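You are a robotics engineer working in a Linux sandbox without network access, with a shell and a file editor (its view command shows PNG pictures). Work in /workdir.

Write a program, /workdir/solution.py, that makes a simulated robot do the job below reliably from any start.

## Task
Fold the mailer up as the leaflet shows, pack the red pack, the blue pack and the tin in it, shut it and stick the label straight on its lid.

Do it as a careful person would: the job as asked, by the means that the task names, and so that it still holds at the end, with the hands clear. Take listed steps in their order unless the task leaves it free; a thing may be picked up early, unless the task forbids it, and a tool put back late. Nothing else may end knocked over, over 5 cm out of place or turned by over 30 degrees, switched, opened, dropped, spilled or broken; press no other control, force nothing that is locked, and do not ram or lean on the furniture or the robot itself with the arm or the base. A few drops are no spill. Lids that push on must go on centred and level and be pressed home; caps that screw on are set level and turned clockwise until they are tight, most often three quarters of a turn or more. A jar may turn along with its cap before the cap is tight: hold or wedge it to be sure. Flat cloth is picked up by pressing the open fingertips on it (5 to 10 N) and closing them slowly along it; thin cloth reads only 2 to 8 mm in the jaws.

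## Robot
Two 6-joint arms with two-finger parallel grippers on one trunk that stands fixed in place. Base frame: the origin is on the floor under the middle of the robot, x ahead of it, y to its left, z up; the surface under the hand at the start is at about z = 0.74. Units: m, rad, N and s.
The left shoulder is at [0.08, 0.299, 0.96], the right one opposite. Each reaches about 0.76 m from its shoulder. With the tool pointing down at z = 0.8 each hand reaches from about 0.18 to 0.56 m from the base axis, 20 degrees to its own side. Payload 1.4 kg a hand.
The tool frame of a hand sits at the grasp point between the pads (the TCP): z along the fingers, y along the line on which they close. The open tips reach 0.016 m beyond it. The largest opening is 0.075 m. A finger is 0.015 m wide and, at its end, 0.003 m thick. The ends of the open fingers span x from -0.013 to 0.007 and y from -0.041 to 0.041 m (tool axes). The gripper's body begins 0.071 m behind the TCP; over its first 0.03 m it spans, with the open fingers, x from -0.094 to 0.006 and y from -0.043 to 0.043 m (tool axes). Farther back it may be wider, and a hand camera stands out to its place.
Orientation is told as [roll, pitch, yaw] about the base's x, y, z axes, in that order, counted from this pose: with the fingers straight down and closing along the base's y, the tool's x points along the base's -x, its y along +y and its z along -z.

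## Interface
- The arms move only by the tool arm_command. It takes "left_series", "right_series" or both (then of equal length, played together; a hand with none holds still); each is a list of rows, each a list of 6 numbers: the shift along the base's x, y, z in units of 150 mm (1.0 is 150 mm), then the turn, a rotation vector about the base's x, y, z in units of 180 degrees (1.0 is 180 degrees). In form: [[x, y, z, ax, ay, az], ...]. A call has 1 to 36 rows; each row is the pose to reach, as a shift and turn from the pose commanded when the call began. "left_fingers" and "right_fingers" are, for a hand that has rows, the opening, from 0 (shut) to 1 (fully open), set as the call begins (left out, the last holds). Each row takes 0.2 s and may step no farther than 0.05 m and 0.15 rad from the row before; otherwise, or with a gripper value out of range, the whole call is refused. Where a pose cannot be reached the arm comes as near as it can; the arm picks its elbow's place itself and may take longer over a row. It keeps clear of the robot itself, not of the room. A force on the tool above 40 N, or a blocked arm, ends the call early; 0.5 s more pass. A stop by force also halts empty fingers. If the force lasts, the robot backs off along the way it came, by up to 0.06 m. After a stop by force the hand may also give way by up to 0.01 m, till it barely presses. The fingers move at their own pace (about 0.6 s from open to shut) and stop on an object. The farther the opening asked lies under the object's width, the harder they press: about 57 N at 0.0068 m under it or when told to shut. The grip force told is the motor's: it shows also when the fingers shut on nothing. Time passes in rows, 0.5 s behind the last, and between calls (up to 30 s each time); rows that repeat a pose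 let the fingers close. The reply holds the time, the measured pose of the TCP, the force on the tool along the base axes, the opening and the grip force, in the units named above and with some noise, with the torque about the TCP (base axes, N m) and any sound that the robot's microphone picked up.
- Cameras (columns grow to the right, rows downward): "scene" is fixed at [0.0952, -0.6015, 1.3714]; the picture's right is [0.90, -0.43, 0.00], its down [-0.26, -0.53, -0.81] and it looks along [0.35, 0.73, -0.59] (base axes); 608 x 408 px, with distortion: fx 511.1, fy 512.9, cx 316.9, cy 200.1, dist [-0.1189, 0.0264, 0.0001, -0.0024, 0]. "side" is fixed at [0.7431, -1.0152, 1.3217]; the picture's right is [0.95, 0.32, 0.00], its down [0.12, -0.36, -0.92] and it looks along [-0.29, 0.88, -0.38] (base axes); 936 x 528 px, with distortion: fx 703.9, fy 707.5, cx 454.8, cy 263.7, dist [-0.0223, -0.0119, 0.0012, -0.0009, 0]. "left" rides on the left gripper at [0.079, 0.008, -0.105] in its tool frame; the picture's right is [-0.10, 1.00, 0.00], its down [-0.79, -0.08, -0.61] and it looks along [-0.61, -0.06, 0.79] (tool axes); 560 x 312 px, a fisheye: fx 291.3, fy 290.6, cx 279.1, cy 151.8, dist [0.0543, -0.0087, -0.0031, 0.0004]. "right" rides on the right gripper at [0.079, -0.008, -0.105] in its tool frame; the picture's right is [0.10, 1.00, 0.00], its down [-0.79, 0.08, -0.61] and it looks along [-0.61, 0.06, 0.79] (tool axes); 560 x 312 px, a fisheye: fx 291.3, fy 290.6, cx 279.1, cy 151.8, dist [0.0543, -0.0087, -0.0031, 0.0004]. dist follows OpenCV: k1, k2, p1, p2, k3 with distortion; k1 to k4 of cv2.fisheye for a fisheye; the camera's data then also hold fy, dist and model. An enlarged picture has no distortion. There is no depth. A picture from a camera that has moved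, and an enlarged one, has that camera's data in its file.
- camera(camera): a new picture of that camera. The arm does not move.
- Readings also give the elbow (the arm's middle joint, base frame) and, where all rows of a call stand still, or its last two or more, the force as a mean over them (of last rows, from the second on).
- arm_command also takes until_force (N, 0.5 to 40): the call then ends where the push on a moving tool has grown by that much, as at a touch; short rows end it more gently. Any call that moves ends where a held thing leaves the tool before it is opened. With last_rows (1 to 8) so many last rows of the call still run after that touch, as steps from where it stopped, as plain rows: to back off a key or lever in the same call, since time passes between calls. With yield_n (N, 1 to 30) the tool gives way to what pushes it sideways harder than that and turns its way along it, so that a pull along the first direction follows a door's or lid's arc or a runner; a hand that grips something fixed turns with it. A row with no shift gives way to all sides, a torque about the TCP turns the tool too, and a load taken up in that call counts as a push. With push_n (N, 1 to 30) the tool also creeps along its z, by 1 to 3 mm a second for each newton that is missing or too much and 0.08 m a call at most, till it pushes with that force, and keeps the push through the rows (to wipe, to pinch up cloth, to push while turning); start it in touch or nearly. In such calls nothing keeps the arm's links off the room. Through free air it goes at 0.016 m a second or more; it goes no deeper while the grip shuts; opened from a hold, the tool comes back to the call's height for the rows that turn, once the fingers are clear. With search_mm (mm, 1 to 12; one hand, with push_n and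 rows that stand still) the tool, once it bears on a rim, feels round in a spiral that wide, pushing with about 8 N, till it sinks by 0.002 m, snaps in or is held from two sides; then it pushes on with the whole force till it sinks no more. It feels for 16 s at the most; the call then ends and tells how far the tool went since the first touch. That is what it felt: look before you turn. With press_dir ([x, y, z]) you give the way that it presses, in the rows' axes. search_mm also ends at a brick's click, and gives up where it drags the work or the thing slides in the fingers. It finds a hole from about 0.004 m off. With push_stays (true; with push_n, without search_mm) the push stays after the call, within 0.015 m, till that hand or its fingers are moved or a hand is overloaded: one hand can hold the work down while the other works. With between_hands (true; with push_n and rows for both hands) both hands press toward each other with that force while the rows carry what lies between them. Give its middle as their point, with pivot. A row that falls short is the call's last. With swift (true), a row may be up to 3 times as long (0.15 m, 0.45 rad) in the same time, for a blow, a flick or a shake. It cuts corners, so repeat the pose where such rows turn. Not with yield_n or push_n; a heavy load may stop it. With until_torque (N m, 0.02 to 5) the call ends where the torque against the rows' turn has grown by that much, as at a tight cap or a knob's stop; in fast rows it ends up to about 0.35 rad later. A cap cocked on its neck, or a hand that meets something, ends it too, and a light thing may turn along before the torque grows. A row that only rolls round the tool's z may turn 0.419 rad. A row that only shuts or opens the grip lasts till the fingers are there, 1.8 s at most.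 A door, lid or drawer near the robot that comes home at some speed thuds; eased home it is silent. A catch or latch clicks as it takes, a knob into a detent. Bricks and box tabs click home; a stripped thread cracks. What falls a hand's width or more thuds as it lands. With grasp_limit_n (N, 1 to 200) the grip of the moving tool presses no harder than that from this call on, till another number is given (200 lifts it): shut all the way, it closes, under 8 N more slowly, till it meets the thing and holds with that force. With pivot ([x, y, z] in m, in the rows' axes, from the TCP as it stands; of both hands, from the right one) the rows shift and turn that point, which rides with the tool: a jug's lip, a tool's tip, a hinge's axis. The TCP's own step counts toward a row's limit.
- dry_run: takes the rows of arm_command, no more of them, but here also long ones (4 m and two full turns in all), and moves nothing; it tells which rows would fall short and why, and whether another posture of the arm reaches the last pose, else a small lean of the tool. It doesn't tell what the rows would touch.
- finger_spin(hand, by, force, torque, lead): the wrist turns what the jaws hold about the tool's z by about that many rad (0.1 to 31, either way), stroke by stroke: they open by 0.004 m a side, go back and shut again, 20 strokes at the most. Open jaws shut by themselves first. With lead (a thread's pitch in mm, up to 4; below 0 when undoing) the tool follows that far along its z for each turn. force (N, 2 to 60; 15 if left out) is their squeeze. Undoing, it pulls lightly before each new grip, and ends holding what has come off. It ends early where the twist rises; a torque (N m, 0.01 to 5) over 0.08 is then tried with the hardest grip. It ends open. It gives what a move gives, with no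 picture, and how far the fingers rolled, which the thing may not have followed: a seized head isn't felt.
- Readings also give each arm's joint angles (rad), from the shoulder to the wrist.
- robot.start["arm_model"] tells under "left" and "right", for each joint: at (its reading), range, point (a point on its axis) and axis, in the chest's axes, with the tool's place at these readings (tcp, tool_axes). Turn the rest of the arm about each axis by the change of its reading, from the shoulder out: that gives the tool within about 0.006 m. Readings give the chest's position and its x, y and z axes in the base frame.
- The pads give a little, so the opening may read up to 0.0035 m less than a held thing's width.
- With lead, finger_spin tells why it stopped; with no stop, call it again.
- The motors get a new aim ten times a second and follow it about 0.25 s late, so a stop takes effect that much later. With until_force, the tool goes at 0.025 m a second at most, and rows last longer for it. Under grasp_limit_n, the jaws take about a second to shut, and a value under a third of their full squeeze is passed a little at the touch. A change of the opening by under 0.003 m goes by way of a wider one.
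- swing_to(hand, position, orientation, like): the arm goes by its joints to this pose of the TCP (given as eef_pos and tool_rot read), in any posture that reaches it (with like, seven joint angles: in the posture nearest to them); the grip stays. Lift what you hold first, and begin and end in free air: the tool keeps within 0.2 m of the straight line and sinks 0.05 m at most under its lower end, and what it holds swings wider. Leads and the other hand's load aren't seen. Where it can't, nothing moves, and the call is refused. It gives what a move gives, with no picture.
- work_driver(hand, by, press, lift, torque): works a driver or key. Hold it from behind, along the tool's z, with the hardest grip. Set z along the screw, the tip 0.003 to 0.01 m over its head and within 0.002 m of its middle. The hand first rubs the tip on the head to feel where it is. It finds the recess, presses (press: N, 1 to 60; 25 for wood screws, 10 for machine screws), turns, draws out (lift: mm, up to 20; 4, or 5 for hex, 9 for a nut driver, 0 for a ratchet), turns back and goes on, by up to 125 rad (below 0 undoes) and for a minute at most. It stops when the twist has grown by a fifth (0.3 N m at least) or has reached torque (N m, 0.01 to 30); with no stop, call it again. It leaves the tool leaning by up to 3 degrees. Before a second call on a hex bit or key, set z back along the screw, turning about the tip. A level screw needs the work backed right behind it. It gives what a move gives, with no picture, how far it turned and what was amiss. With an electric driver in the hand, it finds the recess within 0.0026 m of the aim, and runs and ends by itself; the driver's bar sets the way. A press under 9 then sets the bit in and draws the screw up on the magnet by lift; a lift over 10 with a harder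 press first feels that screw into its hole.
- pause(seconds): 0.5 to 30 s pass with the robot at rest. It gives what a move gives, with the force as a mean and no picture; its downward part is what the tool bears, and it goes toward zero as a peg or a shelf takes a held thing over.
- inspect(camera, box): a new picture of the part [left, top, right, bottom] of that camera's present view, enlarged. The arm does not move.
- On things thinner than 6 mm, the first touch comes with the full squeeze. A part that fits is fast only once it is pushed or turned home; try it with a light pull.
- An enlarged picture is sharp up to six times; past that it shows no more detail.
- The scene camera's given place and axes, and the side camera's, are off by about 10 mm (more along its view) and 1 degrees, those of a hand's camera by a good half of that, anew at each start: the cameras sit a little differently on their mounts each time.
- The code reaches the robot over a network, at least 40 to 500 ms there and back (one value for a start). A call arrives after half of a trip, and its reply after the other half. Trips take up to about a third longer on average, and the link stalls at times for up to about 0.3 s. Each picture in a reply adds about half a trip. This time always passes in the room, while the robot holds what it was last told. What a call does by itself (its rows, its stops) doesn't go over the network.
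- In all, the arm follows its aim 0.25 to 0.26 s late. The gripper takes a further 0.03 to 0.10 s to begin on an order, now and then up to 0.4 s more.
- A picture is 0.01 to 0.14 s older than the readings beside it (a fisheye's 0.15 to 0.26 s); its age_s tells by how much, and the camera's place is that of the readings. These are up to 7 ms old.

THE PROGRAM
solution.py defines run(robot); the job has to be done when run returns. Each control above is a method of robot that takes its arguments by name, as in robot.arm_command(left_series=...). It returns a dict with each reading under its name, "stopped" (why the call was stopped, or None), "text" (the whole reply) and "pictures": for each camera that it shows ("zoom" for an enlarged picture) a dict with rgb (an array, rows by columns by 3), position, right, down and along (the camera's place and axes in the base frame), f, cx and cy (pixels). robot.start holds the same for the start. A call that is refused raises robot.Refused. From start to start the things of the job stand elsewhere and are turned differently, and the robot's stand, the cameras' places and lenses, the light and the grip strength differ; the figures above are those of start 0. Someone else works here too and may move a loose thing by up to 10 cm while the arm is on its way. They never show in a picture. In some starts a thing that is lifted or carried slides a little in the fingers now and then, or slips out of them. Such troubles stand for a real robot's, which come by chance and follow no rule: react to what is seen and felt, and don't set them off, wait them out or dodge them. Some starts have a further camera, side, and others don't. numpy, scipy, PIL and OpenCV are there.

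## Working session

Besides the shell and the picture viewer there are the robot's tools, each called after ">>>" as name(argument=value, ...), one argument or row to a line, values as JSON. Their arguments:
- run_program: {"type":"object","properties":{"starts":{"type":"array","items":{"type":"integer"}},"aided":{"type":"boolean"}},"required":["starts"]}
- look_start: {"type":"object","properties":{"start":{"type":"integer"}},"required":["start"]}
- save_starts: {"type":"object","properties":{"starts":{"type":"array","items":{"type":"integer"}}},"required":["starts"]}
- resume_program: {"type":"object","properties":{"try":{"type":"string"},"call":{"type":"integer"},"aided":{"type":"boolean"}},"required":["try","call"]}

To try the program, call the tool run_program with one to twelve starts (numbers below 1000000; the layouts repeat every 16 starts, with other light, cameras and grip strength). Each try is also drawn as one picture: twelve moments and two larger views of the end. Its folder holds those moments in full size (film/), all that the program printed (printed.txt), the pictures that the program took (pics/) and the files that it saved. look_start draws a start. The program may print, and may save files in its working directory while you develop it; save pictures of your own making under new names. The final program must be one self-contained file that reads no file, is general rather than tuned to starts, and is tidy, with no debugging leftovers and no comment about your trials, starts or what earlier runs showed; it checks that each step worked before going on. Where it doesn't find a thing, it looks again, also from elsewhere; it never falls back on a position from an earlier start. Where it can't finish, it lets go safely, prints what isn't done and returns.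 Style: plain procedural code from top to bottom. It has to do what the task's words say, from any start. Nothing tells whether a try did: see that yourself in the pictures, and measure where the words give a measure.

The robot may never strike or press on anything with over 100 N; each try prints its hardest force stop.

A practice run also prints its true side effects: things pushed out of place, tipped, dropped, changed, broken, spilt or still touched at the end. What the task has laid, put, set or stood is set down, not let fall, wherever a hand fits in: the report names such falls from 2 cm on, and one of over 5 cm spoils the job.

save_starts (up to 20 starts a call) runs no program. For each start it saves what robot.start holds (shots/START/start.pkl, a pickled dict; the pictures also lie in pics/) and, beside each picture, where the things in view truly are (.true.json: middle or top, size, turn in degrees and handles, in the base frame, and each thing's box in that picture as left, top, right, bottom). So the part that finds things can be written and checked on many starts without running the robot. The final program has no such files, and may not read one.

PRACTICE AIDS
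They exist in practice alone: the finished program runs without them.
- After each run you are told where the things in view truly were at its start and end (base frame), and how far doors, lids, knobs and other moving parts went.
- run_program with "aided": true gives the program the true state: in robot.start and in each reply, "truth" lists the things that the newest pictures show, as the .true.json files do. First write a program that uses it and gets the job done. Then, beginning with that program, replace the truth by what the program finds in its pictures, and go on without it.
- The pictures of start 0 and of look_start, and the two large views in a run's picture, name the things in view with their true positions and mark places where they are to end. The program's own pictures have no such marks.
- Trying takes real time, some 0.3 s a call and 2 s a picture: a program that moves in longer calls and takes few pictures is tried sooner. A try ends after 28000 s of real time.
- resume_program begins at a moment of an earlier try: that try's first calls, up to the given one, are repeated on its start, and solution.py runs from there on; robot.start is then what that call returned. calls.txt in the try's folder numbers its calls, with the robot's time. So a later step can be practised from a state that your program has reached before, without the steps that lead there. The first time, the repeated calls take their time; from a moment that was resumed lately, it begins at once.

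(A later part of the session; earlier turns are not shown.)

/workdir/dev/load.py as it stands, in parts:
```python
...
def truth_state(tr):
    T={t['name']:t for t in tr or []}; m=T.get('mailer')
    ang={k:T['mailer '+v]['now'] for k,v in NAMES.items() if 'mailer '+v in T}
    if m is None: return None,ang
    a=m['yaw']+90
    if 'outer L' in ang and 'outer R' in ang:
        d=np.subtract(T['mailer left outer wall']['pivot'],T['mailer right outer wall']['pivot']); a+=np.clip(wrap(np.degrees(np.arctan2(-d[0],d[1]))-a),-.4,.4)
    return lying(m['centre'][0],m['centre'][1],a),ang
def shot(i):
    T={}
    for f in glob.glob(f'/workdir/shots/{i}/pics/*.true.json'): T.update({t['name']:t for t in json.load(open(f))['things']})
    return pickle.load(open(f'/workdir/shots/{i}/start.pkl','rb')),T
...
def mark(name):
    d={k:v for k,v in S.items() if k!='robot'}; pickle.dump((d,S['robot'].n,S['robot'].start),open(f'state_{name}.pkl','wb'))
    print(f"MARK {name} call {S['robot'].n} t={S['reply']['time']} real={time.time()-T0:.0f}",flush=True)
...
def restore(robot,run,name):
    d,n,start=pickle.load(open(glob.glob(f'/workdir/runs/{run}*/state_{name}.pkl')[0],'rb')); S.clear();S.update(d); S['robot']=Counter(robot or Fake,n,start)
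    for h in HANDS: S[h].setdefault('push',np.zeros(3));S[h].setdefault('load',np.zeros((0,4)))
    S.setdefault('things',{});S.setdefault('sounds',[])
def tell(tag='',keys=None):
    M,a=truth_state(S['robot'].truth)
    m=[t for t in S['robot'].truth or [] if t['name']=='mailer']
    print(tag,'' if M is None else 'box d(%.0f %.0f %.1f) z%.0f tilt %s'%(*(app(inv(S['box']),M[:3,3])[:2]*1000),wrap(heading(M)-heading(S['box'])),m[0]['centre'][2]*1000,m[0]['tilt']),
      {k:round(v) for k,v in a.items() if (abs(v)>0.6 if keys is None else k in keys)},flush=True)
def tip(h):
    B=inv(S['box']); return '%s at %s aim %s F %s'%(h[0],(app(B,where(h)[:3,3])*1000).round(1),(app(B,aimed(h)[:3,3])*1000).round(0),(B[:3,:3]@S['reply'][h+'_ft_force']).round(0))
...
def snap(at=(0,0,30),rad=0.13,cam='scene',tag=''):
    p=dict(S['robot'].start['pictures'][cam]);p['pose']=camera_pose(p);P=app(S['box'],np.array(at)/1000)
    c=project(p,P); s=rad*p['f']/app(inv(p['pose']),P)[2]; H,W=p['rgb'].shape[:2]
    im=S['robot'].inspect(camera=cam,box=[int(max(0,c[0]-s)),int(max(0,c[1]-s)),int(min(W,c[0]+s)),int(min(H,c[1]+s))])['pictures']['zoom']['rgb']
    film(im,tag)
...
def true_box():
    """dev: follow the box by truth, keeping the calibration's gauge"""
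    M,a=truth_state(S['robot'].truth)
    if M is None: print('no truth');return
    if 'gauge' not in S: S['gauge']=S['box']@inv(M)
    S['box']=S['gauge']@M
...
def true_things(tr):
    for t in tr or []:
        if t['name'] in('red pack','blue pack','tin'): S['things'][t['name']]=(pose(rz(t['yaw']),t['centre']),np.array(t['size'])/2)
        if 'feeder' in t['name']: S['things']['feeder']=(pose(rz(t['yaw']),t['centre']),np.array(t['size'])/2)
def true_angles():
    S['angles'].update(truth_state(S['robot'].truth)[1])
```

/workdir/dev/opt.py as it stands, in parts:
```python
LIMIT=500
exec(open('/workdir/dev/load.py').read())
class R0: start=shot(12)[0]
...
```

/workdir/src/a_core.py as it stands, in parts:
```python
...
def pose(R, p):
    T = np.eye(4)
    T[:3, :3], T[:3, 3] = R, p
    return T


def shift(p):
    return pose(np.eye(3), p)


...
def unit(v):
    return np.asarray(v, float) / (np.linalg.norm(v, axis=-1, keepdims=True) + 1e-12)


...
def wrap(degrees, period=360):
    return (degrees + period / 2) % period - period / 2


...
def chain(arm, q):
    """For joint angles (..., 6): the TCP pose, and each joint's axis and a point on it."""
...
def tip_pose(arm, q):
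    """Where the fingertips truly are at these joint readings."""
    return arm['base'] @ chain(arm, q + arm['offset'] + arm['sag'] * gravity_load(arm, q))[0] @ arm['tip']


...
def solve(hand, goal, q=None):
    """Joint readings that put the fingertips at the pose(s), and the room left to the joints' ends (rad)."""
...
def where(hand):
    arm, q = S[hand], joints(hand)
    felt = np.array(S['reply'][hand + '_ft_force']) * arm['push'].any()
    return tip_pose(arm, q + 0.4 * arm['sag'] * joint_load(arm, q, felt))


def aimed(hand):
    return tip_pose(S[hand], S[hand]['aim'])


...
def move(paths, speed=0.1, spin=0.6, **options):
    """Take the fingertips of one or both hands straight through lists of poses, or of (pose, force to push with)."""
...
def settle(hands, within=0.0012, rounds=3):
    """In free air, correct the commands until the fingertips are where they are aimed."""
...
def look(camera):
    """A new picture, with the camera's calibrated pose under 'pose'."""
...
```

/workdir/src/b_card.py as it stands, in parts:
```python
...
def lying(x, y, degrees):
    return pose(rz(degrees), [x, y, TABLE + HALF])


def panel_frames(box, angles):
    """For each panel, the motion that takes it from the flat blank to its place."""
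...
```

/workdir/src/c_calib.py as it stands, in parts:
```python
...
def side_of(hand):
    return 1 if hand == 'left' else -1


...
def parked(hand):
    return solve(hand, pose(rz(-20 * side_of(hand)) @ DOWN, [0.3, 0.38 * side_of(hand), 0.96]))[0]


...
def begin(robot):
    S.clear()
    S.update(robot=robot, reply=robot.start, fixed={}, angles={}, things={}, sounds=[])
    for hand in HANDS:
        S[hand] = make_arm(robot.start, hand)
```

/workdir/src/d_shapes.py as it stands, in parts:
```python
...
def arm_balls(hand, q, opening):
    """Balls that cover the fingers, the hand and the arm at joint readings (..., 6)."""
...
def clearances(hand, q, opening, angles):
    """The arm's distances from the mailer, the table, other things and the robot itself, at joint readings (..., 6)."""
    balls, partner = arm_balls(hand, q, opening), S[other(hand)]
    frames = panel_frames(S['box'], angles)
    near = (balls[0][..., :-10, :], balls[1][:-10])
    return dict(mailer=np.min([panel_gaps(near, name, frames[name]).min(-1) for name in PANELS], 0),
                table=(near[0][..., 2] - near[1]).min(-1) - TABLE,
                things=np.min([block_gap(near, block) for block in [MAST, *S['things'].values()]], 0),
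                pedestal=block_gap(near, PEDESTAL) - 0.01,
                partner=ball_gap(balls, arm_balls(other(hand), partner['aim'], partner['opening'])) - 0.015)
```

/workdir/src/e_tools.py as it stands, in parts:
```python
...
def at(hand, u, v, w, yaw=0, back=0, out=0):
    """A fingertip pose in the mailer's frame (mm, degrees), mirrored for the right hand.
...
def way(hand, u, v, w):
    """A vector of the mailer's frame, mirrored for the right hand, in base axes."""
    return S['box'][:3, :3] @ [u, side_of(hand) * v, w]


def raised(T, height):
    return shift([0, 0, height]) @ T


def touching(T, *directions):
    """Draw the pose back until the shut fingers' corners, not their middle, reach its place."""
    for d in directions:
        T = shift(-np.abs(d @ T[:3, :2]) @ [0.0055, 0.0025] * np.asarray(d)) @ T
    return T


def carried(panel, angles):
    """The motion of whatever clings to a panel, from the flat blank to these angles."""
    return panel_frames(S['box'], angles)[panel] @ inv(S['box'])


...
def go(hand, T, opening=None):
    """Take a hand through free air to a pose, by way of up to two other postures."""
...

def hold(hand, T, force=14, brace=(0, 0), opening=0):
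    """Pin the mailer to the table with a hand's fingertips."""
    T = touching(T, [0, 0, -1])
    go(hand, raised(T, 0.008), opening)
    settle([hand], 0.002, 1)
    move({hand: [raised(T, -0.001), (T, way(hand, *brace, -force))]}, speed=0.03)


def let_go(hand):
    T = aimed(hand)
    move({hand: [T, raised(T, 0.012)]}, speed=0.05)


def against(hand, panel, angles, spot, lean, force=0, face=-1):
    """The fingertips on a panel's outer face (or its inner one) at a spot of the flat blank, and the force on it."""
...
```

```bash
cd /workdir; python3 - <<'E'
s=open('dev/load.py').read()
s=s.replace("""        if 'feeder' in t['name']: S['things']['feeder']=(pose(rz(t['yaw']),t['centre']),np.array(t['size'])/2)
""","""        if t['name']=='label' and 'feeder' not in S['things']: S['things']['feeder']=(pose(rz(wrap(t['yaw']+90,180)),t['centre'])@shift([.03,0,-.0375]),np.array([.072,.06,.039]))
""")
s+='''
WORST={};STEP=['']
def monitor():
    """dev: record the least clearances of all tracks"""
    plain=follow
    def f(tracks,*a,**k):
        for h,t in tracks.items():
            t=np.array(t);c=clearances(h,t,S[h]['opening'],S['angles']);r=S[h]['range']
            c['room']=np.minimum(t-r[:,0],r[:,1]-t).min(1)*.0573
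            for n in('things','pedestal','partner','room'):
                key=(STEP[0],n);WORST[key]=min(WORST.get(key,99),c[n].min()*1000)
        return plain(tracks,*a,**k)
    globals()['follow']=f
def step(name): STEP[0]=name
def worst():
    lim=dict(things=10,pedestal=3,partner=3,room=2)
    print('  tight:',' '.join(f'{k[0]}/{k[1]}={v:.0f}' for k,v in WORST.items() if v<lim[k[1]]));WORST.clear()
class Ideal:
    Refused=Exception;truth=None;n=0
    def __init__(s,start): s.start=start;s.t=0
    def arm_command(s,**k):
        s.t+=.8+.2*len(k.get('left_series',k.get('right_series')));s.n+=1
        r=dict(s.start,stopped=None,time=round(s.t,1))
        for h in HANDS:
            T=chain(S[h],S[h]['aim'])[0];r[h+'_eef_pos']=T[:3,3];r[h+'_tool_rot']=Rotation.from_matrix(T[:3,:3]@DOWN).as_euler('xyz')
            r[h+'_joint angles']=np.insert(S[h]['aim'],2,0);r[h+'_ft_force']=-S[h]['push'];r[h+'_width']=S[h]['opening']
        return r
    def pause(s,seconds): s.t+=seconds;return S['reply']
def offline(box,layout=None):
    st,T=shot(layout or 0);begin(Ideal(st));S['box']=lying(*box) if box else truth_state(T.values())[0]
    for h in HANDS: S[h]['aim']=parked(h);S[h]['sent']=chain(S[h],S[h]['aim'])[0]
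    if layout is not None: true_things(T.values())
    g=globals();g['tell']=g['snap']=g['mark']=g['observe']=lambda *a,**k:None
BOXES=[(.35,.0,0),(.36,.12,-12),(.36,-.1,12),(.43,.1,10),(.43,-.08,-12),(.352,.043,16),(.38,0,-15)]
'''
open('dev/load.py','w').write(s)
E
cat > src/f_fold.py <<'E'
# ---------------------------------------------------------------- folding the tray

def raise_front():
    hold('right', at('right', 35, 35, 1.5, 0, -20, 25), 18, (-8, 0))
    step('front pry')  #DEV
    pry('left', 'front', at('left', -113.8, 32, -1.5, -90, 0, 22), way('left', 1, 0, 0), way('left', 13, -5, 0), 3,
        (5, 15, 42), 0.6)
    S['angles']['front'] = 15
    step('front fold')  #DEV
    lean = (-90, -25, 22)
    move({'left': [at('left', -124, 40, 8, *lean), at('left', -120, 40, 1, *lean)]})
    tell('  released', ['front'])  #DEV
    arc = [against('left', 'front', {'front': a}, (-100, 40), lean, f) for a, f in
           ((2, 1), (15, 3), (40, 3), (65, 3), (90, 3), (115, 3), (142, 3))]
    move({'left': arc}, wait=15)
    tell('  folded ' + tip('left'), ['front'])  #DEV
    move({'left': [against('left', 'front', {'front': a}, (-105, 40), lean) for a in (115, 90, 60)]})
    S['angles']['front'] = 87


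def raise_back():
    step('back pry')  #DEV
    let_go('right')
    hold('right', at('right', 35, 35, 1.5, 0, -20, 0), 16, (0, -3), 0.075)
    lean = (0, -30, 0)
    pry('left', 'back', at('left', 238, 79.5, -1.5, *lean), way('left', 0, -1, 0), way('left', -2, -5, 0), 1,
        (3, 10, 25, 48), 0.4)
    S['angles']['back'] = 15
E
cat > tmp/k.py <<'E'
exec(open('/workdir/dev/load.py').read())
monitor()
for b in BOXES:
    offline(b)
    try: raise_front();raise_back()
    except Trouble as e: print(e)
    print(b,S['robot'].t,round(time.time()-T0,1),end='');worst()
E
python3 tmp/k.py
```

```text
Traceback (most recent call last):
  File "/workdir/tmp/k.py", line 5, in <module>
    try: raise_front();raise_back()
         ~~~~~~~~~~~^^
  File "/workdir/src/f_fold.py", line 4, in raise_front
    hold('right', at('right', 35, 35, 1.5, 0, -20, 25), 18, (-8, 0))
    ~~~~^^^^^^^^^^^^^^^^^^^^^^^^^^^^^^^^^^^^^^^^^^^^^^^^^^^^^^^^^^^^
  File "/workdir/src/e_tools.py", line 77, in hold
    go(hand, raised(T, 0.008), opening)
    ~~^^^^^^^^^^^^^^^^^^^^^^^^^^^^^^^^^
  File "/workdir/src/e_tools.py", line 61, in go
    stops, room = solve(hand, [[shift(o) @ end for end in (aimed(hand), T)] for o in offsets], ends)
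                  ~~~~~^^^^^^^^^^^^^^^^^^^^^^^^^^^^^^^^^^^^^^^^^^^^^^^^^^^^^^^^^^^^^^^^^^^^^^^^^^^^^
  File "/workdir/src/a_core.py", line 159, in solve
    q, miss = solve_chain(arm, inv(arm['base']) @ np.asarray(goal) @ inv(arm['tip']),
              ~~~~~~~~~~~^^^^^^^^^^^^^^^^^^^^^^^^^^^^^^^^^^^^^^^^^^^^^^^^^^^^^^^^^^^^
  File "/workdir/src/a_core.py", line 147, in solve_chain
    miss = between(T, goal) * weight
           ~~~~~~~^^^^^^^^^
  File "/workdir/src/a_core.py", line 71, in between
    return np.concatenate([B[..., :3, 3] - A[..., :3, 3], Rotation.from_matrix(R).as_rotvec()], -1)
                                                          ~~~~~~~~~~~~~~~~~~~~^^^
  File "scipy/spatial/transform/_rotation.pyx", line 1128, in scipy.spatial.transform._rotation.Rotation.from_matrix
ValueError: Expected `matrix` to have shape (3, 3) or (N, 3, 3), got (6, 2, 3, 3)
```

```bash
cd /workdir; python3 - <<'E'
s=open('src/a_core.py').read()
s=s.replace("""    return np.concatenate([B[..., :3, 3] - A[..., :3, 3], Rotation.from_matrix(R).as_rotvec()], -1)""","""    turns = Rotation.from_matrix(R.reshape(-1, 3, 3)).as_rotvec().reshape(R.shape[:-1])
    return np.concatenate([B[..., :3, 3] - A[..., :3, 3], turns], -1)""")
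open('src/a_core.py','w').write(s)
E
python3 tmp/k.py
```

```text
(0.35, 0.0, 0) 48.60000000000001 1.3  tight: front fold/pedestal=-25 back pry/partner=-5
(0.36, 0.12, -12) 49.40000000000001 2.6  tight: back pry/partner=-5 front fold/pedestal=-4 front fold/room=-0
   go left 4 -1
(0.36, -0.1, 12) 48.40000000000001 3.6  tight: back pry/pedestal=2 back pry/partner=-5 front fold/pedestal=-28
(0.43, 0.1, 10) 48.400000000000006 4.4  tight: back pry/partner=-5
the left hand cannot reach [ 0.68 -0.04  0.75]
(0.43, -0.08, -12) 32.800000000000004 4.7  tight: back pry/partner=-5
   go left 3 0
(0.352, 0.043, 16) 46.60000000000001 5.7  tight: back pry/pedestal=-2 back pry/partner=-7 front fold/pedestal=-36
the left hand cannot reach [0.63 0.03 0.75]
(0.38, 0, -15) 34.2 6.0  tight: back pry/partner=-5
```

```bash
cd /workdir; python3 - <<'E'
s=open('src/e_tools.py').read()
s=s[:s.index("def hold(")]
s=s.replace('''def touching(''','''def tipped(T, degrees):
    """The pose with the wrist leaning toward the camera's side."""
    return T @ pose(ry(-degrees), [0, 0, 0])


def touching(''')
s+='''def roomiest(hand, make, options, opening=0):
    """Of the paths that make(option) gives, the first with room to spare, or else the one with most."""
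    best = (-np.inf, None)
    for option in options:
        path = make(option)
        q, room = solve(hand, [step[0] if isinstance(step, tuple) else step for step in path])
        gaps = clearances(hand, q, opening, S['angles'])
        spare = min(0.1 * room.min(), gaps['things'].min() - 0.005, gaps['pedestal'].min(), gaps['partner'].min())
        best = max(best, (spare, path), key=lambda entry: entry[0])
        if spare > 0.006:
            break
    print('   roomiest', STEP[0], option, round(best[0] * 1000)) if option is not options[0] else None  #DEV
    return best[1]


def hold(hand, poses, force=14, brace=(0, 0), opening=0):
    """Pin the mailer to the table with a hand's fingertips, in one of the poses."""
    T = roomiest(hand, lambda T: [touching(T, [0, 0, -1])], poses, opening)[0]
    go(hand, raised(T, 0.008), opening)
    settle([hand], 0.002, 1)
    move({hand: [raised(T, -0.001), (T, way(hand, *brace, -force))]}, speed=0.03)


def let_go(hand):
    T = aimed(hand)
    move({hand: [T, raised(T, 0.012)]}, speed=0.05)


def against(hand, panel, angles, spot, lean, force=0, depth=0, face=-1):
    """Fingers on a panel's outer face (or its inner one) at a spot of the flat blank, and their force on it.

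    The spot touches them 'depth' mm behind their ends."""
    frame, T = panel_frames(S['box'], {**S['angles'], **angles})[panel], at(hand, 0, 0, 0, *lean)
    T[:3, 3] = app(frame, [spot[0] / 1000, side_of(hand) * spot[1] / 1000, face * HALF])
    T = touching(T, -face * frame[:3, 2]) @ shift([0, 0, depth / 1000])
    lowest = 2 * T[2, 3] - touching(T, [0, 0, -1])[2, 3]
    return raised(T, max(0, TABLE - lowest)), -face * force * frame[:3, 2]


def pry(hand, crease, poses, inward, push, lift, angles, roll):
    """Raise a flap that lies flat, by the friction of a finger's side on its edge. The finger rolls along with it."""
    up = np.array([0, 0, 1.0])

    def make(T):
        T = touching(T, inward, -up)
        path = [shift(-0.008 * inward - 0.001 * up) @ T, (T, 3.5 * unit(push) - 0.7 * up),
                (T, 0.9 * push - 0.5 * np.linalg.norm(push) * up)]
        for angle in angles:
            M, rolled = carried(crease, {crease: angle}), carried(crease, {crease: roll * angle}) @ T
            path.append((pose(rolled[:3, :3], app(M, T[:3, 3])), M[:3, :3] @ (push + lift * up)))
        return path + [shift(-0.012 * M[:3, :3] @ inward) @ path[-1][0]]
    path = roomiest(hand, make, poses)
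    go(hand, raised(path[0], 0.009), 0)
    settle([hand])
    move({hand: path[:3]}, speed=0.03)
    tell('  engaged ' + tip(hand), [crease])  #DEV
    move({hand: path[3:-1]}, speed=0.06, spin=0.4, wait=3)
    tell('  lifted ' + tip(hand), [crease])  #DEV
    move({hand: path[-1:]})
'''
open('src/e_tools.py','w').write(s)
E
cat > src/f_fold.py <<'E'
# ---------------------------------------------------------------- folding the tray

def raise_front():
    step('front hold')  #DEV
    hold('right', [at('right', 35, 35, 1.5, 0, -20, 25)], 18, (-5, 0))
    step('front pry')  #DEV
    pry('left', 'front', [at('left', -113.8, 32, -1.5, -90, back, 22) for back in (0, 6, 12)],
        way('left', 1, 0, 0), way('left', 13, -5, 0), 3, (5, 15, 50), 0.6)
    S['angles']['front'] = 20
    step('front fold')  #DEV

    def make(back):
        def edge(angle, u, force, depth):
            return against('left', 'front', {'front': angle}, (u, 40), (-90, back, 22), force, depth)
        return ([edge(20, -126, 0, 12), edge(20, -114, 0, 12)] + [edge(a, -112, 2.3, 12) for a in (30, 50, 70)]
                + [edge(a, -102, 2.3, 0) for a in (90, 115, 142)] + [edge(a, -106, 0, 0) for a in (115, 90, 65)])
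    path = roomiest('left', make, (-25, -15, -5, 3))
    move({'left': path[:2]})
    tell('  released', ['front'])  #DEV
    move({'left': path[2:-3]}, wait=15)
    tell('  folded ' + tip('left'), ['front'])  #DEV
    move({'left': path[-3:]})
    S['angles']['front'] = 87


def raise_back():
    step('back pry')  #DEV
    pry('left', 'back', [tipped(at('left', 268, 73, -1.5, -45), lean) for lean in (25, 35, 45, 55)],
        way('left', -0.71, -0.71, 0), way('left', -5.5, -3, 0), 1, (3, 10, 25, 48), 0.6)
    S['angles']['back'] = 15
    step('back fold')  #DEV

    def make(back):
        def under(angle, v, force):
            return against('left', 'tuck', {'back': angle}, (240, v), (0, back * (1 - angle / 130), 45), force)
        return [under(45, 110, 0), under(2, 110, 0), under(2, 62, 0)] + [under(a, 62, 0.7) for a in (15, 35, 55, 75)]
    path = roomiest('left', make, (-20, -30, -40, -50))
    move({'left': path[:2]})
    tell('  released')  #DEV
    move({'left': path[2:]})
    tell('  folded ' + tip('left'))  #DEV
E
python3 tmp/k.py
```

```text
   roomiest front fold -5 17
   roomiest back pry [[-0.58  0.71  0.41  0.62]
 [ 0.58  0.71 -0.41  0.07]
 [-0.57  0.   -0.82  0.74]
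 [ 0.    0.    0.    1.  ]] 48
(0.35, 0.0, 0) 47.4 0.4  tight: 
   roomiest front fold -15 16
   roomiest back pry [[-0.45  0.84  0.31  0.64]
 [ 0.69  0.54 -0.48  0.14]
 [-0.57  0.   -0.82  0.74]
 [ 0.    0.    0.    1.  ]] 18
   roomiest back fold -30 39
(0.36, 0.12, -12) 48.99999999999999 1.0  tight: 
   roomiest front fold -5 13
   roomiest back pry [[-0.69  0.54  0.48  0.61]
 [ 0.45  0.84 -0.31  0.03]
 [-0.57  0.   -0.82  0.74]
 [ 0.    0.    0.    1.  ]] 51
(0.36, -0.1, 12) 46.400000000000006 1.3  tight: 
   roomiest back pry [[-0.58  0.57  0.58  0.68]
 [ 0.41  0.82 -0.41  0.22]
 [-0.71  0.   -0.71  0.74]
 [ 0.    0.    0.    1.  ]] 54
(0.43, 0.1, 10) 47.599999999999994 1.8  tight: 
   roomiest front pry [[ 0.19  0.94 -0.28  0.33]
 [ 0.91 -0.28 -0.32 -0.03]
 [-0.37 -0.19 -0.91  0.74]
 [ 0.    0.    0.    1.  ]] 4
   roomiest back pry [[-0.31  0.84  0.45  0.71]
 [ 0.48  0.54 -0.69 -0.06]
 [-0.82  0.   -0.57  0.74]
 [ 0.    0.    0.    1.  ]] -337
the left hand cannot reach [ 0.72 -0.06  0.75]
(0.43, -0.08, -12) 25.8 2.1  tight: 
   roomiest front fold 3 13
(0.352, 0.043, 16) 47.400000000000006 2.5  tight: 
   roomiest back pry [[-0.29  0.87  0.41  0.66]
 [ 0.5   0.5  -0.71  0.  ]
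 [-0.82  0.   -0.57  0.74]
 [ 0.    0.    0.    1.  ]] 26
   roomiest back fold -40 46
(0.38, 0, -15) 49.599999999999994 3.2  tight: 
```

```bash
cd /workdir; sed -i "s/print('   roomiest', STEP\[0\], option, round(best\[0\] \* 1000)) if option is not options\[0\] else None/print('   roomiest', STEP[0], round(best[0] * 1000)) if best[0] < 0.006 else None/" src/e_tools.py
cat >> dev/load.py <<'E'
def observe(*a,**k):
    look('scene');true_box();true_angles();tell('observe')
def dev(robot,run,name):
    restore(robot,run,name);monitor()
E
cat > solution.py <<'E'
exec(open('/workdir/dev/load.py').read())
def run(robot):
    dev(robot,'007_start12','cal');true_things(shot(12)[1].values());S['angles']={}
    try:
        observe();raise_front();snap();mark('front');raise_back();snap(rad=.2);mark('back')
    except Trouble as e: print('TROUBLE',e);snap()
    worst()
E
```

```text
(no output)
```

>>> resume_program(
  try="007_start12",
  call=52,
  aided=true,
)

```text
start 12: the program ran to its end; ended at 105 s after 5 calls; force stops 0; side effects: mailer is still touched; picture: runs/025_start12/film.png
truly, at the start (base frame, m): mailer middle [0.352, 0.043, 0.741], turned -74.0 degrees; red pack middle [0.355, 0.411, 0.751], turned -101.0 degrees; mailer inside top [0.356, 0.044, 0.743], turned -74.0 degrees; blue pack middle [0.44, 0.308, 0.751], turned 23.0 degrees; tin middle [0.558, 0.309, 0.75], turned 139.0 degrees; label middle [0.511, -0.24, 0.815], turned -55.0 degrees; mailer right front ear middle [0.304, -0.093, 0.741], turned to -0.0 degrees (shut 90.0, open 0.0); mailer front wall middle [0.27, 0.02, 0.741], turned to 0.0 degrees (shut 90.0, open 0.0); mailer right outer wall middle [0.387, -0.077, 0.741], turned to -0.0 degrees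 (shut 90.0, open 0.0); mailer right wall top middle [0.396, -0.108, 0.741], turned to 0.0 degrees (shut 90.0, open 0.0); mailer right inner wall middle [0.404, -0.139, 0.741], turned to 0.0 degrees (shut 90.0, open 0.0); mailer left inner wall middle [0.3, 0.225, 0.741], turned to 0.0 degrees (shut 90.0, open 0.0); mailer left wall top middle [0.309, 0.194, 0.741], turned to 0.0 degrees (shut 90.0, open 0.0); mailer left front ear middle [0.239, 0.133, 0.741], turned to -0.0 degrees (shut 90.0, open 0.0); mailer left outer wall middle [0.318, 0.163, 0.741], turned to -0.0 degrees (shut 90.0, open 0.0); mailer right back ear middle [0.465, -0.046, 0.741], turned to 0.0 degrees (shut 90.0, open 0.0)
truly, at the end (base frame, m): mailer middle [0.352, 0.043, 0.741], turned -74.0 degrees; red pack middle [0.355, 0.411, 0.751], turned -101.0 degrees; mailer inside top [0.356, 0.044, 0.743], turned -74.0 degrees; blue pack middle [0.44, 0.308, 0.751], turned 23.0 degrees; tin middle [0.558, 0.309, 0.75], turned 139.0 degrees; label middle [0.511, -0.24, 0.815], turned -55.0 degrees; mailer front wall middle [0.27, 0.02, 0.742], turned to 0.0 degrees (shut 90.0, open 0.0); mailer back wall middle [0.434, 0.067, 0.741], turned to 0.0 degrees (shut 90.0, open 0.0); mailer left front ear middle [0.239, 0.133, 0.742], turned to -0.0 degrees (shut 90.0, open 0.0); mailer right outer wall middle [0.387, -0.077, 0.741], turned to 0.0 degrees (shut 90.0, open 0.0); mailer right back ear middle [0.465, -0.046, 0.741], turned to 0.0 degrees (shut 90.0, open 0.0); mailer right wall top middle [0.396, -0.108, 0.742], turned to -0.0 degrees (shut 90.0, open 0.0); mailer right front ear middle [0.304, -0.093, 0.741], turned to 0.0 degrees (shut 90.0, open 0.0); mailer left outer wall middle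 [0.318, 0.163, 0.742], turned to 0.0 degrees (shut 90.0, open 0.0); mailer lid middle [0.515, 0.09, 0.742], turned to -0.0 degrees (shut 90.0, open 0.0); mailer right inner wall middle [0.404, -0.139, 0.742], turned to -0.0 degrees (shut 90.0, open 0.0)
truly, parts that move: mailer right front ear turns from 90 (shut) to 0 (open) degrees: -0 at the start, -0 to -0 on the way, 0 at the end; mailer front wall turns from 90 (shut) to 0 (open) degrees: 0 at the start, 0 to 0 on the way, 0 at the end; mailer right outer wall turns from 90 (shut) to 0 (open) degrees: -0 at the start, -0 to -0 on the way, 0 at the end; mailer right wall top turns from 90 (shut) to 0 (open) degrees: 0 at the start, 0 to 0 on the way, -0 at the end; mailer right inner wall turns from 90 (shut) to 0 (open) degrees: 0 at the start, 0 to 0 on the way, -0 at the end; mailer left inner wall turns from 90 (shut) to 0 (open) degrees: 0 at the start, 0 to 0 on the way, 0 at the end; mailer left wall top turns from 90 (shut) to 0 (open) degrees: 0 at the start, 0 to 0 on the way, 0 at the end; mailer left front ear turns from 90 (shut) to 0 (open) degrees: -0 at the start, -0 to -0 on the way, -0 at the end
observe box d(-2 3 0.6) z741 tilt 0 {}
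   [call 56] {'left hand out of reach, approached as far as the arm can': "row 13 (row 13: the arm would meet the robot's body; short by 0.01 m and 0.035 rad)"}
TROUBLE the arm stopped (left hand out of reach, approached as far as the arm can: row 13 (row 13: the arm would meet the robot's body; short by 0.01 m and 0.035 rad))
  tight:
```

```bash
cd /workdir; tail -5 runs/025_start12/calls.txt | cut -c1-300; ls runs/025_start12/film; python3 - <<'E'
exec(open('/workdir/dev/load.py').read())
offline(None,12)
def send(c,**k):
    for h,q in c.items():
        q=np.array(q);cl=clearances(h,q,S[h]['opening'],{})
        print(h,len(q));
        if h=='left':
            for i in range(len(q)): print(i,np.degrees(q[i]).round(),tip_pose(S[h],q[i])[:3,3],{k:round(v[i]*1000) for k,v in cl.items()})
            raise SystemExit
    S['reply']=S['robot'].arm_command(left_series=[1])
raise_front()
E
```

```text
53 94.3 s camera
54 98.7 s arm_command
55 101.0 s arm_command
56 104.6 s arm_command
57 104.9 s inspect
00_0s.png
01_14s.png
02_19s.png
03_30s.png
04_40s.png
05_46s.png
06_60s.png
07_65s.png
08_76s.png
09_90s.png
10_94s.png
11_105s.png
right 9
right 7
left 13
0 [ -8.   5. 105.  70.  89. -32.] [0.31 0.36 0.94] {'mailer': 217, 'table': 199, 'things': 178, 'pedestal': 158, 'partner': 285}
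1 [ -3.   6. 107.  64.  89. -30.] [0.33 0.33 0.92] {'mailer': 190, 'table': 181, 'things': 162, 'pedestal': 161, 'partner': 253}
2 [  2.   8. 110.  58.  88. -29.] [0.34 0.3  0.9 ] {'mailer': 162, 'table': 160, 'things': 147, 'pedestal': 148, 'partner': 217}
3 [  9.   9. 114.  52.  88. -27.] [0.35 0.27 0.88] {'mailer': 135, 'table': 138, 'things': 130, 'pedestal': 134, 'partner': 179}
4 [ 15.  11. 117.  45.  87. -26.] [0.35 0.23 0.86] {'mailer': 113, 'table': 116, 'things': 120, 'pedestal': 119, 'partner': 144}
5 [ 22.  12. 121.  37.  86. -24.] [0.34 0.19 0.84] {'mailer': 91, 'table': 94, 'things': 125, 'pedestal': 102, 'partner': 113}
6 [ 29.  14. 124.  30.  86. -23.] [0.33 0.16 0.82] {'mailer': 71, 'table': 74, 'things': 147, 'pedestal': 85, 'partner': 79}
7 [ 35.  15. 128.  24.  85. -21.] [0.31 0.13 0.8 ] {'mailer': 53, 'table': 56, 'things': 177, 'pedestal': 67, 'partner': 52}
8 [ 41.  16. 131.  17.  85. -20.] [0.29 0.1  0.78] {'mailer': 37, 'table': 40, 'things': 181, 'pedestal': 51, 'partner': 40}
9 [ 46.  18. 133.  12.  84. -19.] [0.27 0.08 0.77] {'mailer': 24, 'table': 27, 'things': 163, 'pedestal': 37, 'partner': 34}
10 [ 51.  19. 136.   7.  84. -17.] [0.25 0.06 0.76] {'mailer': 13, 'table': 16, 'things': 147, 'pedestal': 23, 'partner': 22}
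11 [ 54.  19. 138.   3.  83. -17.] [0.23 0.05 0.75] {'mailer': 6, 'table': 9, 'things': 135, 'pedestal': 11, 'partner': 18}
12 [ 57.  20. 139.   1.  83. -16.] [0.22 0.04 0.75] {'mailer': 12, 'table': 4, 'things': 126, 'pedestal': 3, 'partner': 20}
```

View /workdir/runs/025_start12/film.png

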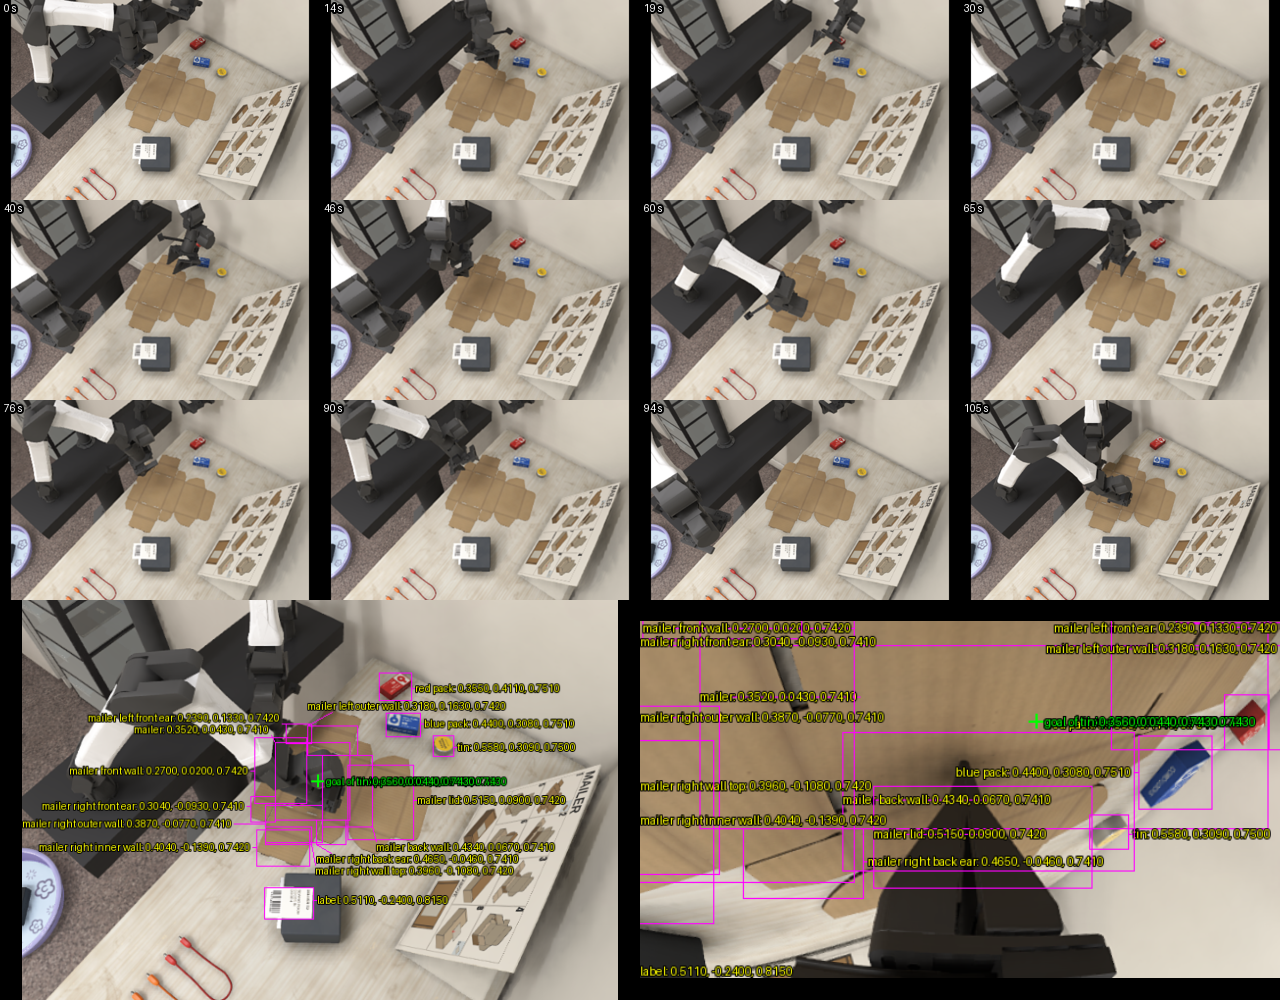

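```bash
cd /workdir; sed -i "s/pedestal=block_gap(near, PEDESTAL) - 0.01,/pedestal=block_gap(near, PEDESTAL) - 0.02,/" src/d_shapes.py
python3 - <<'E'
s=open('src/f_fold.py').read()
s=s.replace("""def raise_back():
""","""def raise_back():
    hold('right', [at('right', 20, 35, 1.5, 0, -20, 20)], 14, (2, -1))
""")
s+='''    move({'left': [against('left', 'tuck', {'back': a}, (240, v), (0, -15, 45)) for a, v in ((35, 62), (35, 125))]})
    S['angles']['back'] = 45


def slide(hand, goal):
    step('slide')  #DEV
    hold(hand, [at(hand, 0, 0, 1.5, 0, back) for back in (-20, -30)], 6, opening=0.075)
    tell('  grip ' + tip(hand))  #DEV
    motion = goal @ inv(S['box'])
    move({hand: [(motion @ aimed(hand), S[hand]['push'])]}, speed=0.06, spin=0.4)
    S['box'] = goal
    tell('  slid ' + tip(hand))  #DEV
    let_go(hand)
'''
s=s.replace("for a in (15, 35, 55, 75)]","for a in (15, 35, 60, 85)]")
open('src/f_fold.py','w').write(s)
E
cat > solution.py <<'E'
exec(open('/workdir/dev/load.py').read())
def run(robot):
    dev(robot,'007_start12','cal');true_things(shot(12)[1].values());S['angles']={}
    try:
        observe();raise_back();snap(rad=.2);mark('back');let_go('right');observe()
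        slide('right',lying(.40,.06,8));observe();mark('slid')
        raise_front();snap();mark('front')
    except Trouble as e: print('TROUBLE',e);snap()
    worst()
E
```

```text
(no output)
```

>>> resume_program(
  try="007_start12",
  call=52,
  aided=true,
)

```text
start 12: the program ran to its end; ended at 171 s after 34 calls; force stops 0; side effects: mailer is still touched; picture: runs/026_start12/film.png
truly, at the start (base frame, m): mailer middle [0.352, 0.043, 0.741], turned -74.0 degrees; red pack middle [0.355, 0.411, 0.751], turned -101.0 degrees; mailer inside top [0.356, 0.044, 0.743], turned -74.0 degrees; blue pack middle [0.44, 0.308, 0.751], turned 23.0 degrees; tin middle [0.558, 0.309, 0.75], turned 139.0 degrees; label middle [0.511, -0.24, 0.815], turned -55.0 degrees; mailer right front ear middle [0.304, -0.093, 0.741], turned to -0.0 degrees (shut 90.0, open 0.0); mailer front wall middle [0.27, 0.02, 0.741], turned to 0.0 degrees (shut 90.0, open 0.0); mailer right outer wall middle [0.387, -0.077, 0.741], turned to -0.0 degrees (shut 90.0, open 0.0); mailer right wall top middle [0.396, -0.108, 0.741], turned to 0.0 degrees (shut 90.0, open 0.0); mailer right inner wall middle [0.404, -0.139, 0.741], turned to 0.0 degrees (shut 90.0, open 0.0); mailer left inner wall middle [0.3, 0.225, 0.741], turned to 0.0 degrees (shut 90.0, open 0.0); mailer left wall top middle [0.309, 0.194, 0.741], turned to 0.0 degrees (shut 90.0, open 0.0); mailer left front ear middle [0.239, 0.133, 0.741], turned to -0.0 degrees (shut 90.0, open 0.0); mailer left outer wall middle [0.318, 0.163, 0.741], turned to -0.0 degrees (shut 90.0, open 0.0); mailer right back ear middle [0.465, -0.046, 0.741], turned to 0.0 degrees (shut 90.0, open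 0.0)
truly, at the end (base frame, m): mailer middle [0.374, 0.056, 0.741], turned -80.0 degrees; red pack middle [0.355, 0.411, 0.751], turned -101.0 degrees; mailer inside top [0.378, 0.057, 0.743], turned -80.0 degrees; blue pack middle [0.44, 0.308, 0.751], turned 23.0 degrees; tin middle [0.564, 0.365, 0.75], turned 139.0 degrees; label middle [0.511, -0.24, 0.815], turned -55.0 degrees; mailer front wall middle [0.29, 0.042, 0.742], turned to 0.1 degrees (shut 90.0, open 0.0); mailer back wall middle [0.458, 0.071, 0.742], turned to 0.1 degrees (shut 90.0, open 0.0); mailer right outer wall middle [0.395, -0.067, 0.742], turned to 0.5 degrees (shut 90.0, open 0.0); mailer right back ear middle [0.477, -0.044, 0.742], turned to 0.1 degrees (shut 90.0, open 0.0); mailer left front ear middle [0.27, 0.157, 0.742], turned to 0.3 degrees (shut 90.0, open 0.0); mailer right wall top middle [0.401, -0.098, 0.742], turned to -0.0 degrees (shut 90.0, open 0.0); mailer right front ear middle [0.311, -0.074, 0.742], turned to 0.0 degrees (shut 90.0, open 0.0); mailer left outer wall middle [0.352, 0.18, 0.742], turned to 0.3 degrees (shut 90.0, open 0.0); mailer lid middle [0.541, 0.086, 0.742], turned to -0.1 degrees (shut 90.0, open 0.0); mailer right inner wall middle [0.407, -0.13, 0.742], turned to -0.0 degrees (shut 90.0, open 0.0)
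truly, parts that move: mailer right front ear turns from 90 (shut) to 0 (open) degrees: -0 at the start, -0 to -0 on the way, 0 at the end; mailer front wall turns from 90 (shut) to 0 (open) degrees: 0 at the start, 0 to 0.1 on the way, 0.1 at the end; mailer right outer wall turns from 90 (shut) to 0 (open) degrees: -0 at the start, -0 to 0.9 on the way, 0.5 at the end; mailer right wall top turns from 90 (shut) to 0 (open) degrees: 0 at the start, 0 to 0 on the way, -0 at the end; mailer right inner wall turns from 90 (shut) to 0 (open) degrees: 0 at the start, 0 to 0 on the way, -0 at the end; mailer left inner wall turns from 90 (shut) to 0 (open) degrees: 0 at the start, 0 to 0 on the way, 0 at the end; mailer left wall top turns from 90 (shut) to 0 (open) degrees: 0 at the start, -0.1 to 0 on the way, -0.1 at the end; mailer left front ear turns from 90 (shut) to 0 (open) degrees: -0 at the start, -0 to 0.4 on the way, 0.3 at the end
observe box d(-2 3 0.6) z741 tilt 0 {}
  engaged l at [268.5  72.5   1.5] aim [270.  75.   1.] F [4. 5. 7.] box d(-2 3 0.6) z741 tilt 0 {'back': 0}
  lifted l at [163.3  55.  130.1] aim [199.  75. 159.] F [ 1. -2. -0.] box d(-2 3 0.7) z741 tilt 0 {'back': 0}
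  released box d(-2 3 0.6) z741 tilt 0 {}
  folded l at [ 75.4  60.6 182.1] aim [ 80.  62. 182.] F [ 2. -0.  1.] box d(-1 3 0.0) z741 tilt 0 {}
MARK back call 66 t=128.3 real=32
observe box d(-2 3 0.6) z741 tilt 0 {}
  grip r at [0.8 0.8 4.4] aim [-0. -0.  3.] F [0. 0. 7.] box d(-2 3 1.0) z741 tilt 0 {}
  slid r at [-33.7 -10.8   3.8] aim [-0. -0.  3.] F [-6. -4. 12.] box d(-39 -5 6.6) z741 tilt 0 {}
observe box d(-2 3 0.6) z742 tilt 0 {}
MARK slid call 73 t=138.8 real=42
  engaged l at [-109.7   33.6    2.8] aim [-116.   32.    1.] F [-10.   3.   3.] box d(3 4 -1.1) z741 tilt 0 {'front': 0}
  lifted l at [-29.3  18.4  37.7] aim [-94.  32.  46.] F [-1. -0.  0.] box d(7 5 -3.9) z741 tilt 0 {'front': 0}
  released box d(7 5 -3.8) z741 tilt 0 {'front': 0}
  folded l at [-16.7  44.2  29.2] aim [-23.  40.  32.] F [-0.  0.  1.] box d(7 5 -3.9) z741 tilt 0 {'front': 0}
MARK front call 86 t=170.0 real=68
  tight:
```

```bash
cd /workdir; cat > solution.py <<'E'
exec(open('/workdir/dev/load.py').read())
def run(robot):
    dev(robot,'026','slid');h='left';up=np.array([0,0,1.])
    def rd():
        B=inv(S['box']);p=app(B,where(h)[:3,3])*1000;F=B[:3,:3]@S['reply'][h+'_ft_force']
        return '(u%.1f w%.1f F%.0f,%.0f c%.1f)'%(p[0],p[2],-F[0],F[2],truth_state(S['robot'].truth)[1].get('front',-9))
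    try:
        hold('right', [at('right', 35, 20, 1.5, -60, 0, 25)], 20, (-6, 0))
        for tilt,back,F in ((0,0,8),(22,0,8),(0,0,12),(0,-9,10),(0,10,10),(10,-5,10)):
            look('scene');true_box();inw=way(h,1,0,0);push=F*unit(way(h,1,-.2,0))
            T=touching(at(h,-113.8,40,-1.5,-90,back,tilt),inw,-up);O=shift(-.005*inw)@T
            go(h,raised(O,.008),0);settle([h]);move({h:[(O,-1*up)]},speed=.02);o=[rd()]
            move({h:[(T,4*inw-1*up)]},speed=.02);o.append(rd())
            move({h:[(T,push-.55*F*up)]},speed=.02);o.append(rd())
            for a,l in ((0,0),(4,1),(9,2)):
                M=carried('front',{'front':a});move({h:[(M@T,M[:3,:3]@(push+l*up))]},speed=.02);o.append(rd())
            print(tilt,back,F,*o)
            move({h:[shift(-.008*inw)@M@T]})
    except Trouble as e: print('TROUBLE',e);snap()
    worst()
E
```

```text
(no output)
```

>>> resume_program(
  try="026_start12",
  call=73,
  aided=true,
)

```text
start 12: the program ran to its end; ended at 153 s after 5 calls; force stops 0; side effects: mailer is still touched; picture: runs/027_start12/film.png
truly, at the start (base frame, m): mailer middle [0.352, 0.043, 0.741], turned -74.0 degrees; red pack middle [0.355, 0.411, 0.751], turned -101.0 degrees; mailer inside top [0.356, 0.044, 0.743], turned -74.0 degrees; blue pack middle [0.44, 0.308, 0.751], turned 23.0 degrees; tin middle [0.558, 0.309, 0.75], turned 139.0 degrees; label middle [0.511, -0.24, 0.815], turned -55.0 degrees; mailer right front ear middle [0.304, -0.093, 0.741], turned to -0.0 degrees (shut 90.0, open 0.0); mailer front wall middle [0.27, 0.02, 0.741], turned to 0.0 degrees (shut 90.0, open 0.0); mailer right outer wall middle [0.387, -0.077, 0.741], turned to -0.0 degrees (shut 90.0, open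 0.0); mailer right wall top middle [0.396, -0.108, 0.741], turned to 0.0 degrees (shut 90.0, open 0.0); mailer right inner wall middle [0.404, -0.139, 0.741], turned to 0.0 degrees (shut 90.0, open 0.0); mailer left inner wall middle [0.3, 0.225, 0.741], turned to 0.0 degrees (shut 90.0, open 0.0); mailer left wall top middle [0.309, 0.194, 0.741], turned to 0.0 degrees (shut 90.0, open 0.0); mailer left front ear middle [0.239, 0.133, 0.741], turned to -0.0 degrees (shut 90.0, open 0.0); mailer left outer wall middle [0.318, 0.163, 0.741], turned to -0.0 degrees (shut 90.0, open 0.0); mailer right back ear middle [0.465, -0.046, 0.741], turned to 0.0 degrees (shut 90.0, open 0.0)
truly, at the end (base frame, m): mailer middle [0.366, 0.052, 0.741], turned -76.0 degrees; red pack middle [0.355, 0.411, 0.751], turned -101.0 degrees; mailer inside top [0.37, 0.053, 0.743], turned -76.0 degrees; blue pack middle [0.44, 0.308, 0.751], turned 23.0 degrees; tin middle [0.564, 0.365, 0.75], turned 139.0 degrees; label middle [0.511, -0.24, 0.815], turned -55.0 degrees; mailer back wall middle [0.449, 0.073, 0.741], turned to 0.0 degrees (shut 90.0, open 0.0); mailer left front ear middle [0.255, 0.145, 0.742], turned to 0.0 degrees (shut 90.0, open 0.0); mailer front wall middle [0.283, 0.031, 0.742], turned to 0.1 degrees (shut 90.0, open 0.0); mailer right back ear middle [0.476, -0.041, 0.742], turned to 0.0 degrees (shut 90.0, open 0.0); mailer right outer wall middle [0.397, -0.069, 0.741], turned to 0.0 degrees (shut 90.0, open 0.0); mailer lid middle [0.53, 0.094, 0.742], turned to -0.0 degrees (shut 90.0, open 0.0); mailer right wall top middle [0.405, -0.101, 0.742], turned to -0.0 degrees (shut 90.0, open 0.0); mailer left back ear middle [0.418, 0.186, 0.742], turned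 to 0.0 degrees (shut 90.0, open 0.0); mailer left outer wall middle [0.335, 0.173, 0.742], turned to 0.0 degrees (shut 90.0, open 0.0); mailer right front ear middle [0.313, -0.083, 0.742], turned to 0.0 degrees (shut 90.0, open 0.0)
truly, parts that move: mailer right front ear turns from 90 (shut) to 0 (open) degrees: -0 at the start, -0 to -0 on the way, 0 at the end; mailer front wall turns from 90 (shut) to 0 (open) degrees: 0 at the start, 0 to 0.1 on the way, 0.1 at the end; mailer right outer wall turns from 90 (shut) to 0 (open) degrees: -0 at the start, -0 to -0 on the way, 0 at the end; mailer right wall top turns from 90 (shut) to 0 (open) degrees: 0 at the start, 0 to 0 on the way, -0 at the end; mailer right inner wall turns from 90 (shut) to 0 (open) degrees: 0 at the start, 0 to 0 on the way, -0 at the end; mailer left inner wall turns from 90 (shut) to 0 (open) degrees: 0 at the start, 0 to 0 on the way, 0 at the end; mailer left wall top turns from 90 (shut) to 0 (open) degrees: 0 at the start, 0 to 0 on the way, -0 at the end; mailer left front ear turns from 90 (shut) to 0 (open) degrees: -0 at the start, -0 to -0 on the way, 0 at the end
   [call 77] {'left hand out of reach, approached as far as the arm can': 'row 22 (row 22: the arm would meet the other arm; short by 0.023 m and 0.0 rad)'}
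TROUBLE the arm stopped (left hand out of reach, approached as far as the arm can: row 22 (row 22: the arm would meet the other arm; short by 0.023 m and 0.0 rad))
  tight:
```

```bash
cd /workdir; cat > tmp/k2.py <<'E'
exec(open('/workdir/dev/load.py').read())
restore(None,'026','slid');S['robot']=Ideal(S['robot'].start)
def send(c,**k):
    for h,q in c.items():
        q=np.array(q);cl=clearances(h,q,S[h]['opening'],{});S[h]['cmd']=q[-1]
        if h=='left':
            for i in range(len(q)):
                a=arm_balls(h,q[i],0);o=[]
                for qq in (S['right']['aim'],S['right']['cmd']):
                    b=arm_balls('right',qq,0);D=np.linalg.norm(a[0][:,None]-b[0],axis=2)-a[1][:,None]-b[1];o.append((round(D.min()*1000),*map(int,np.unravel_index(D.argmin(),D.shape))))
                print(i,np.degrees(q[i]).round(),tip_pose(S[h],q[i])[:3,3],o,len(a[1]))
            raise SystemExit
    S['reply']=S['robot'].arm_command(left_series=[1])
h='left'
hold('right', [at('right', 35, 20, 1.5, -60, 0, 25)], 20, (-6, 0))
go(h,at(h,-121,40,6.5,-90),0)
E
python3 tmp/k2.py | tail -8; head -c 1200 runs/024_start12/printed.txt
```

```text
9 [ 49.   3. 124.  55.  88. -30.] [0.22 0.14 0.87] [(110, 74, 79), (102, 74, 80)] 91
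10 [ 50.   9. 122.  51.  88. -28.] [0.22 0.12 0.85] [(93, 74, 79), (79, 74, 80)] 91
11 [ 51.  15. 120.  47.  88. -27.] [0.23 0.1  0.83] [(82, 74, 79), (62, 74, 80)] 91
12 [ 52.  21. 118.  43.  87. -26.] [0.24 0.09 0.81] [(78, 74, 78), (51, 74, 79)] 91
13 [ 53.  25. 117.  40.  87. -25.] [0.24 0.08 0.79] [(79, 74, 78), (45, 74, 79)] 91
14 [ 54.  29. 115.  38.  87. -25.] [0.24 0.07 0.77] [(76, 76, 79), (44, 74, 79)] 91
15 [ 54.  33. 114.  35.  87. -24.] [0.24 0.06 0.76] [(75, 76, 79), (47, 74, 78)] 91
16 [ 55.  35. 113.  34.  87. -24.] [0.24 0.06 0.75] [(77, 76, 79), (50, 74, 78)] 91
every row is in reach
left hand would fall short: row 31, 32, 33, 34, 35 (row 31: the arm would meet the robot's body; short by 0.008 m and 0.0 rad; no clear posture reaches the last pose from here)
```

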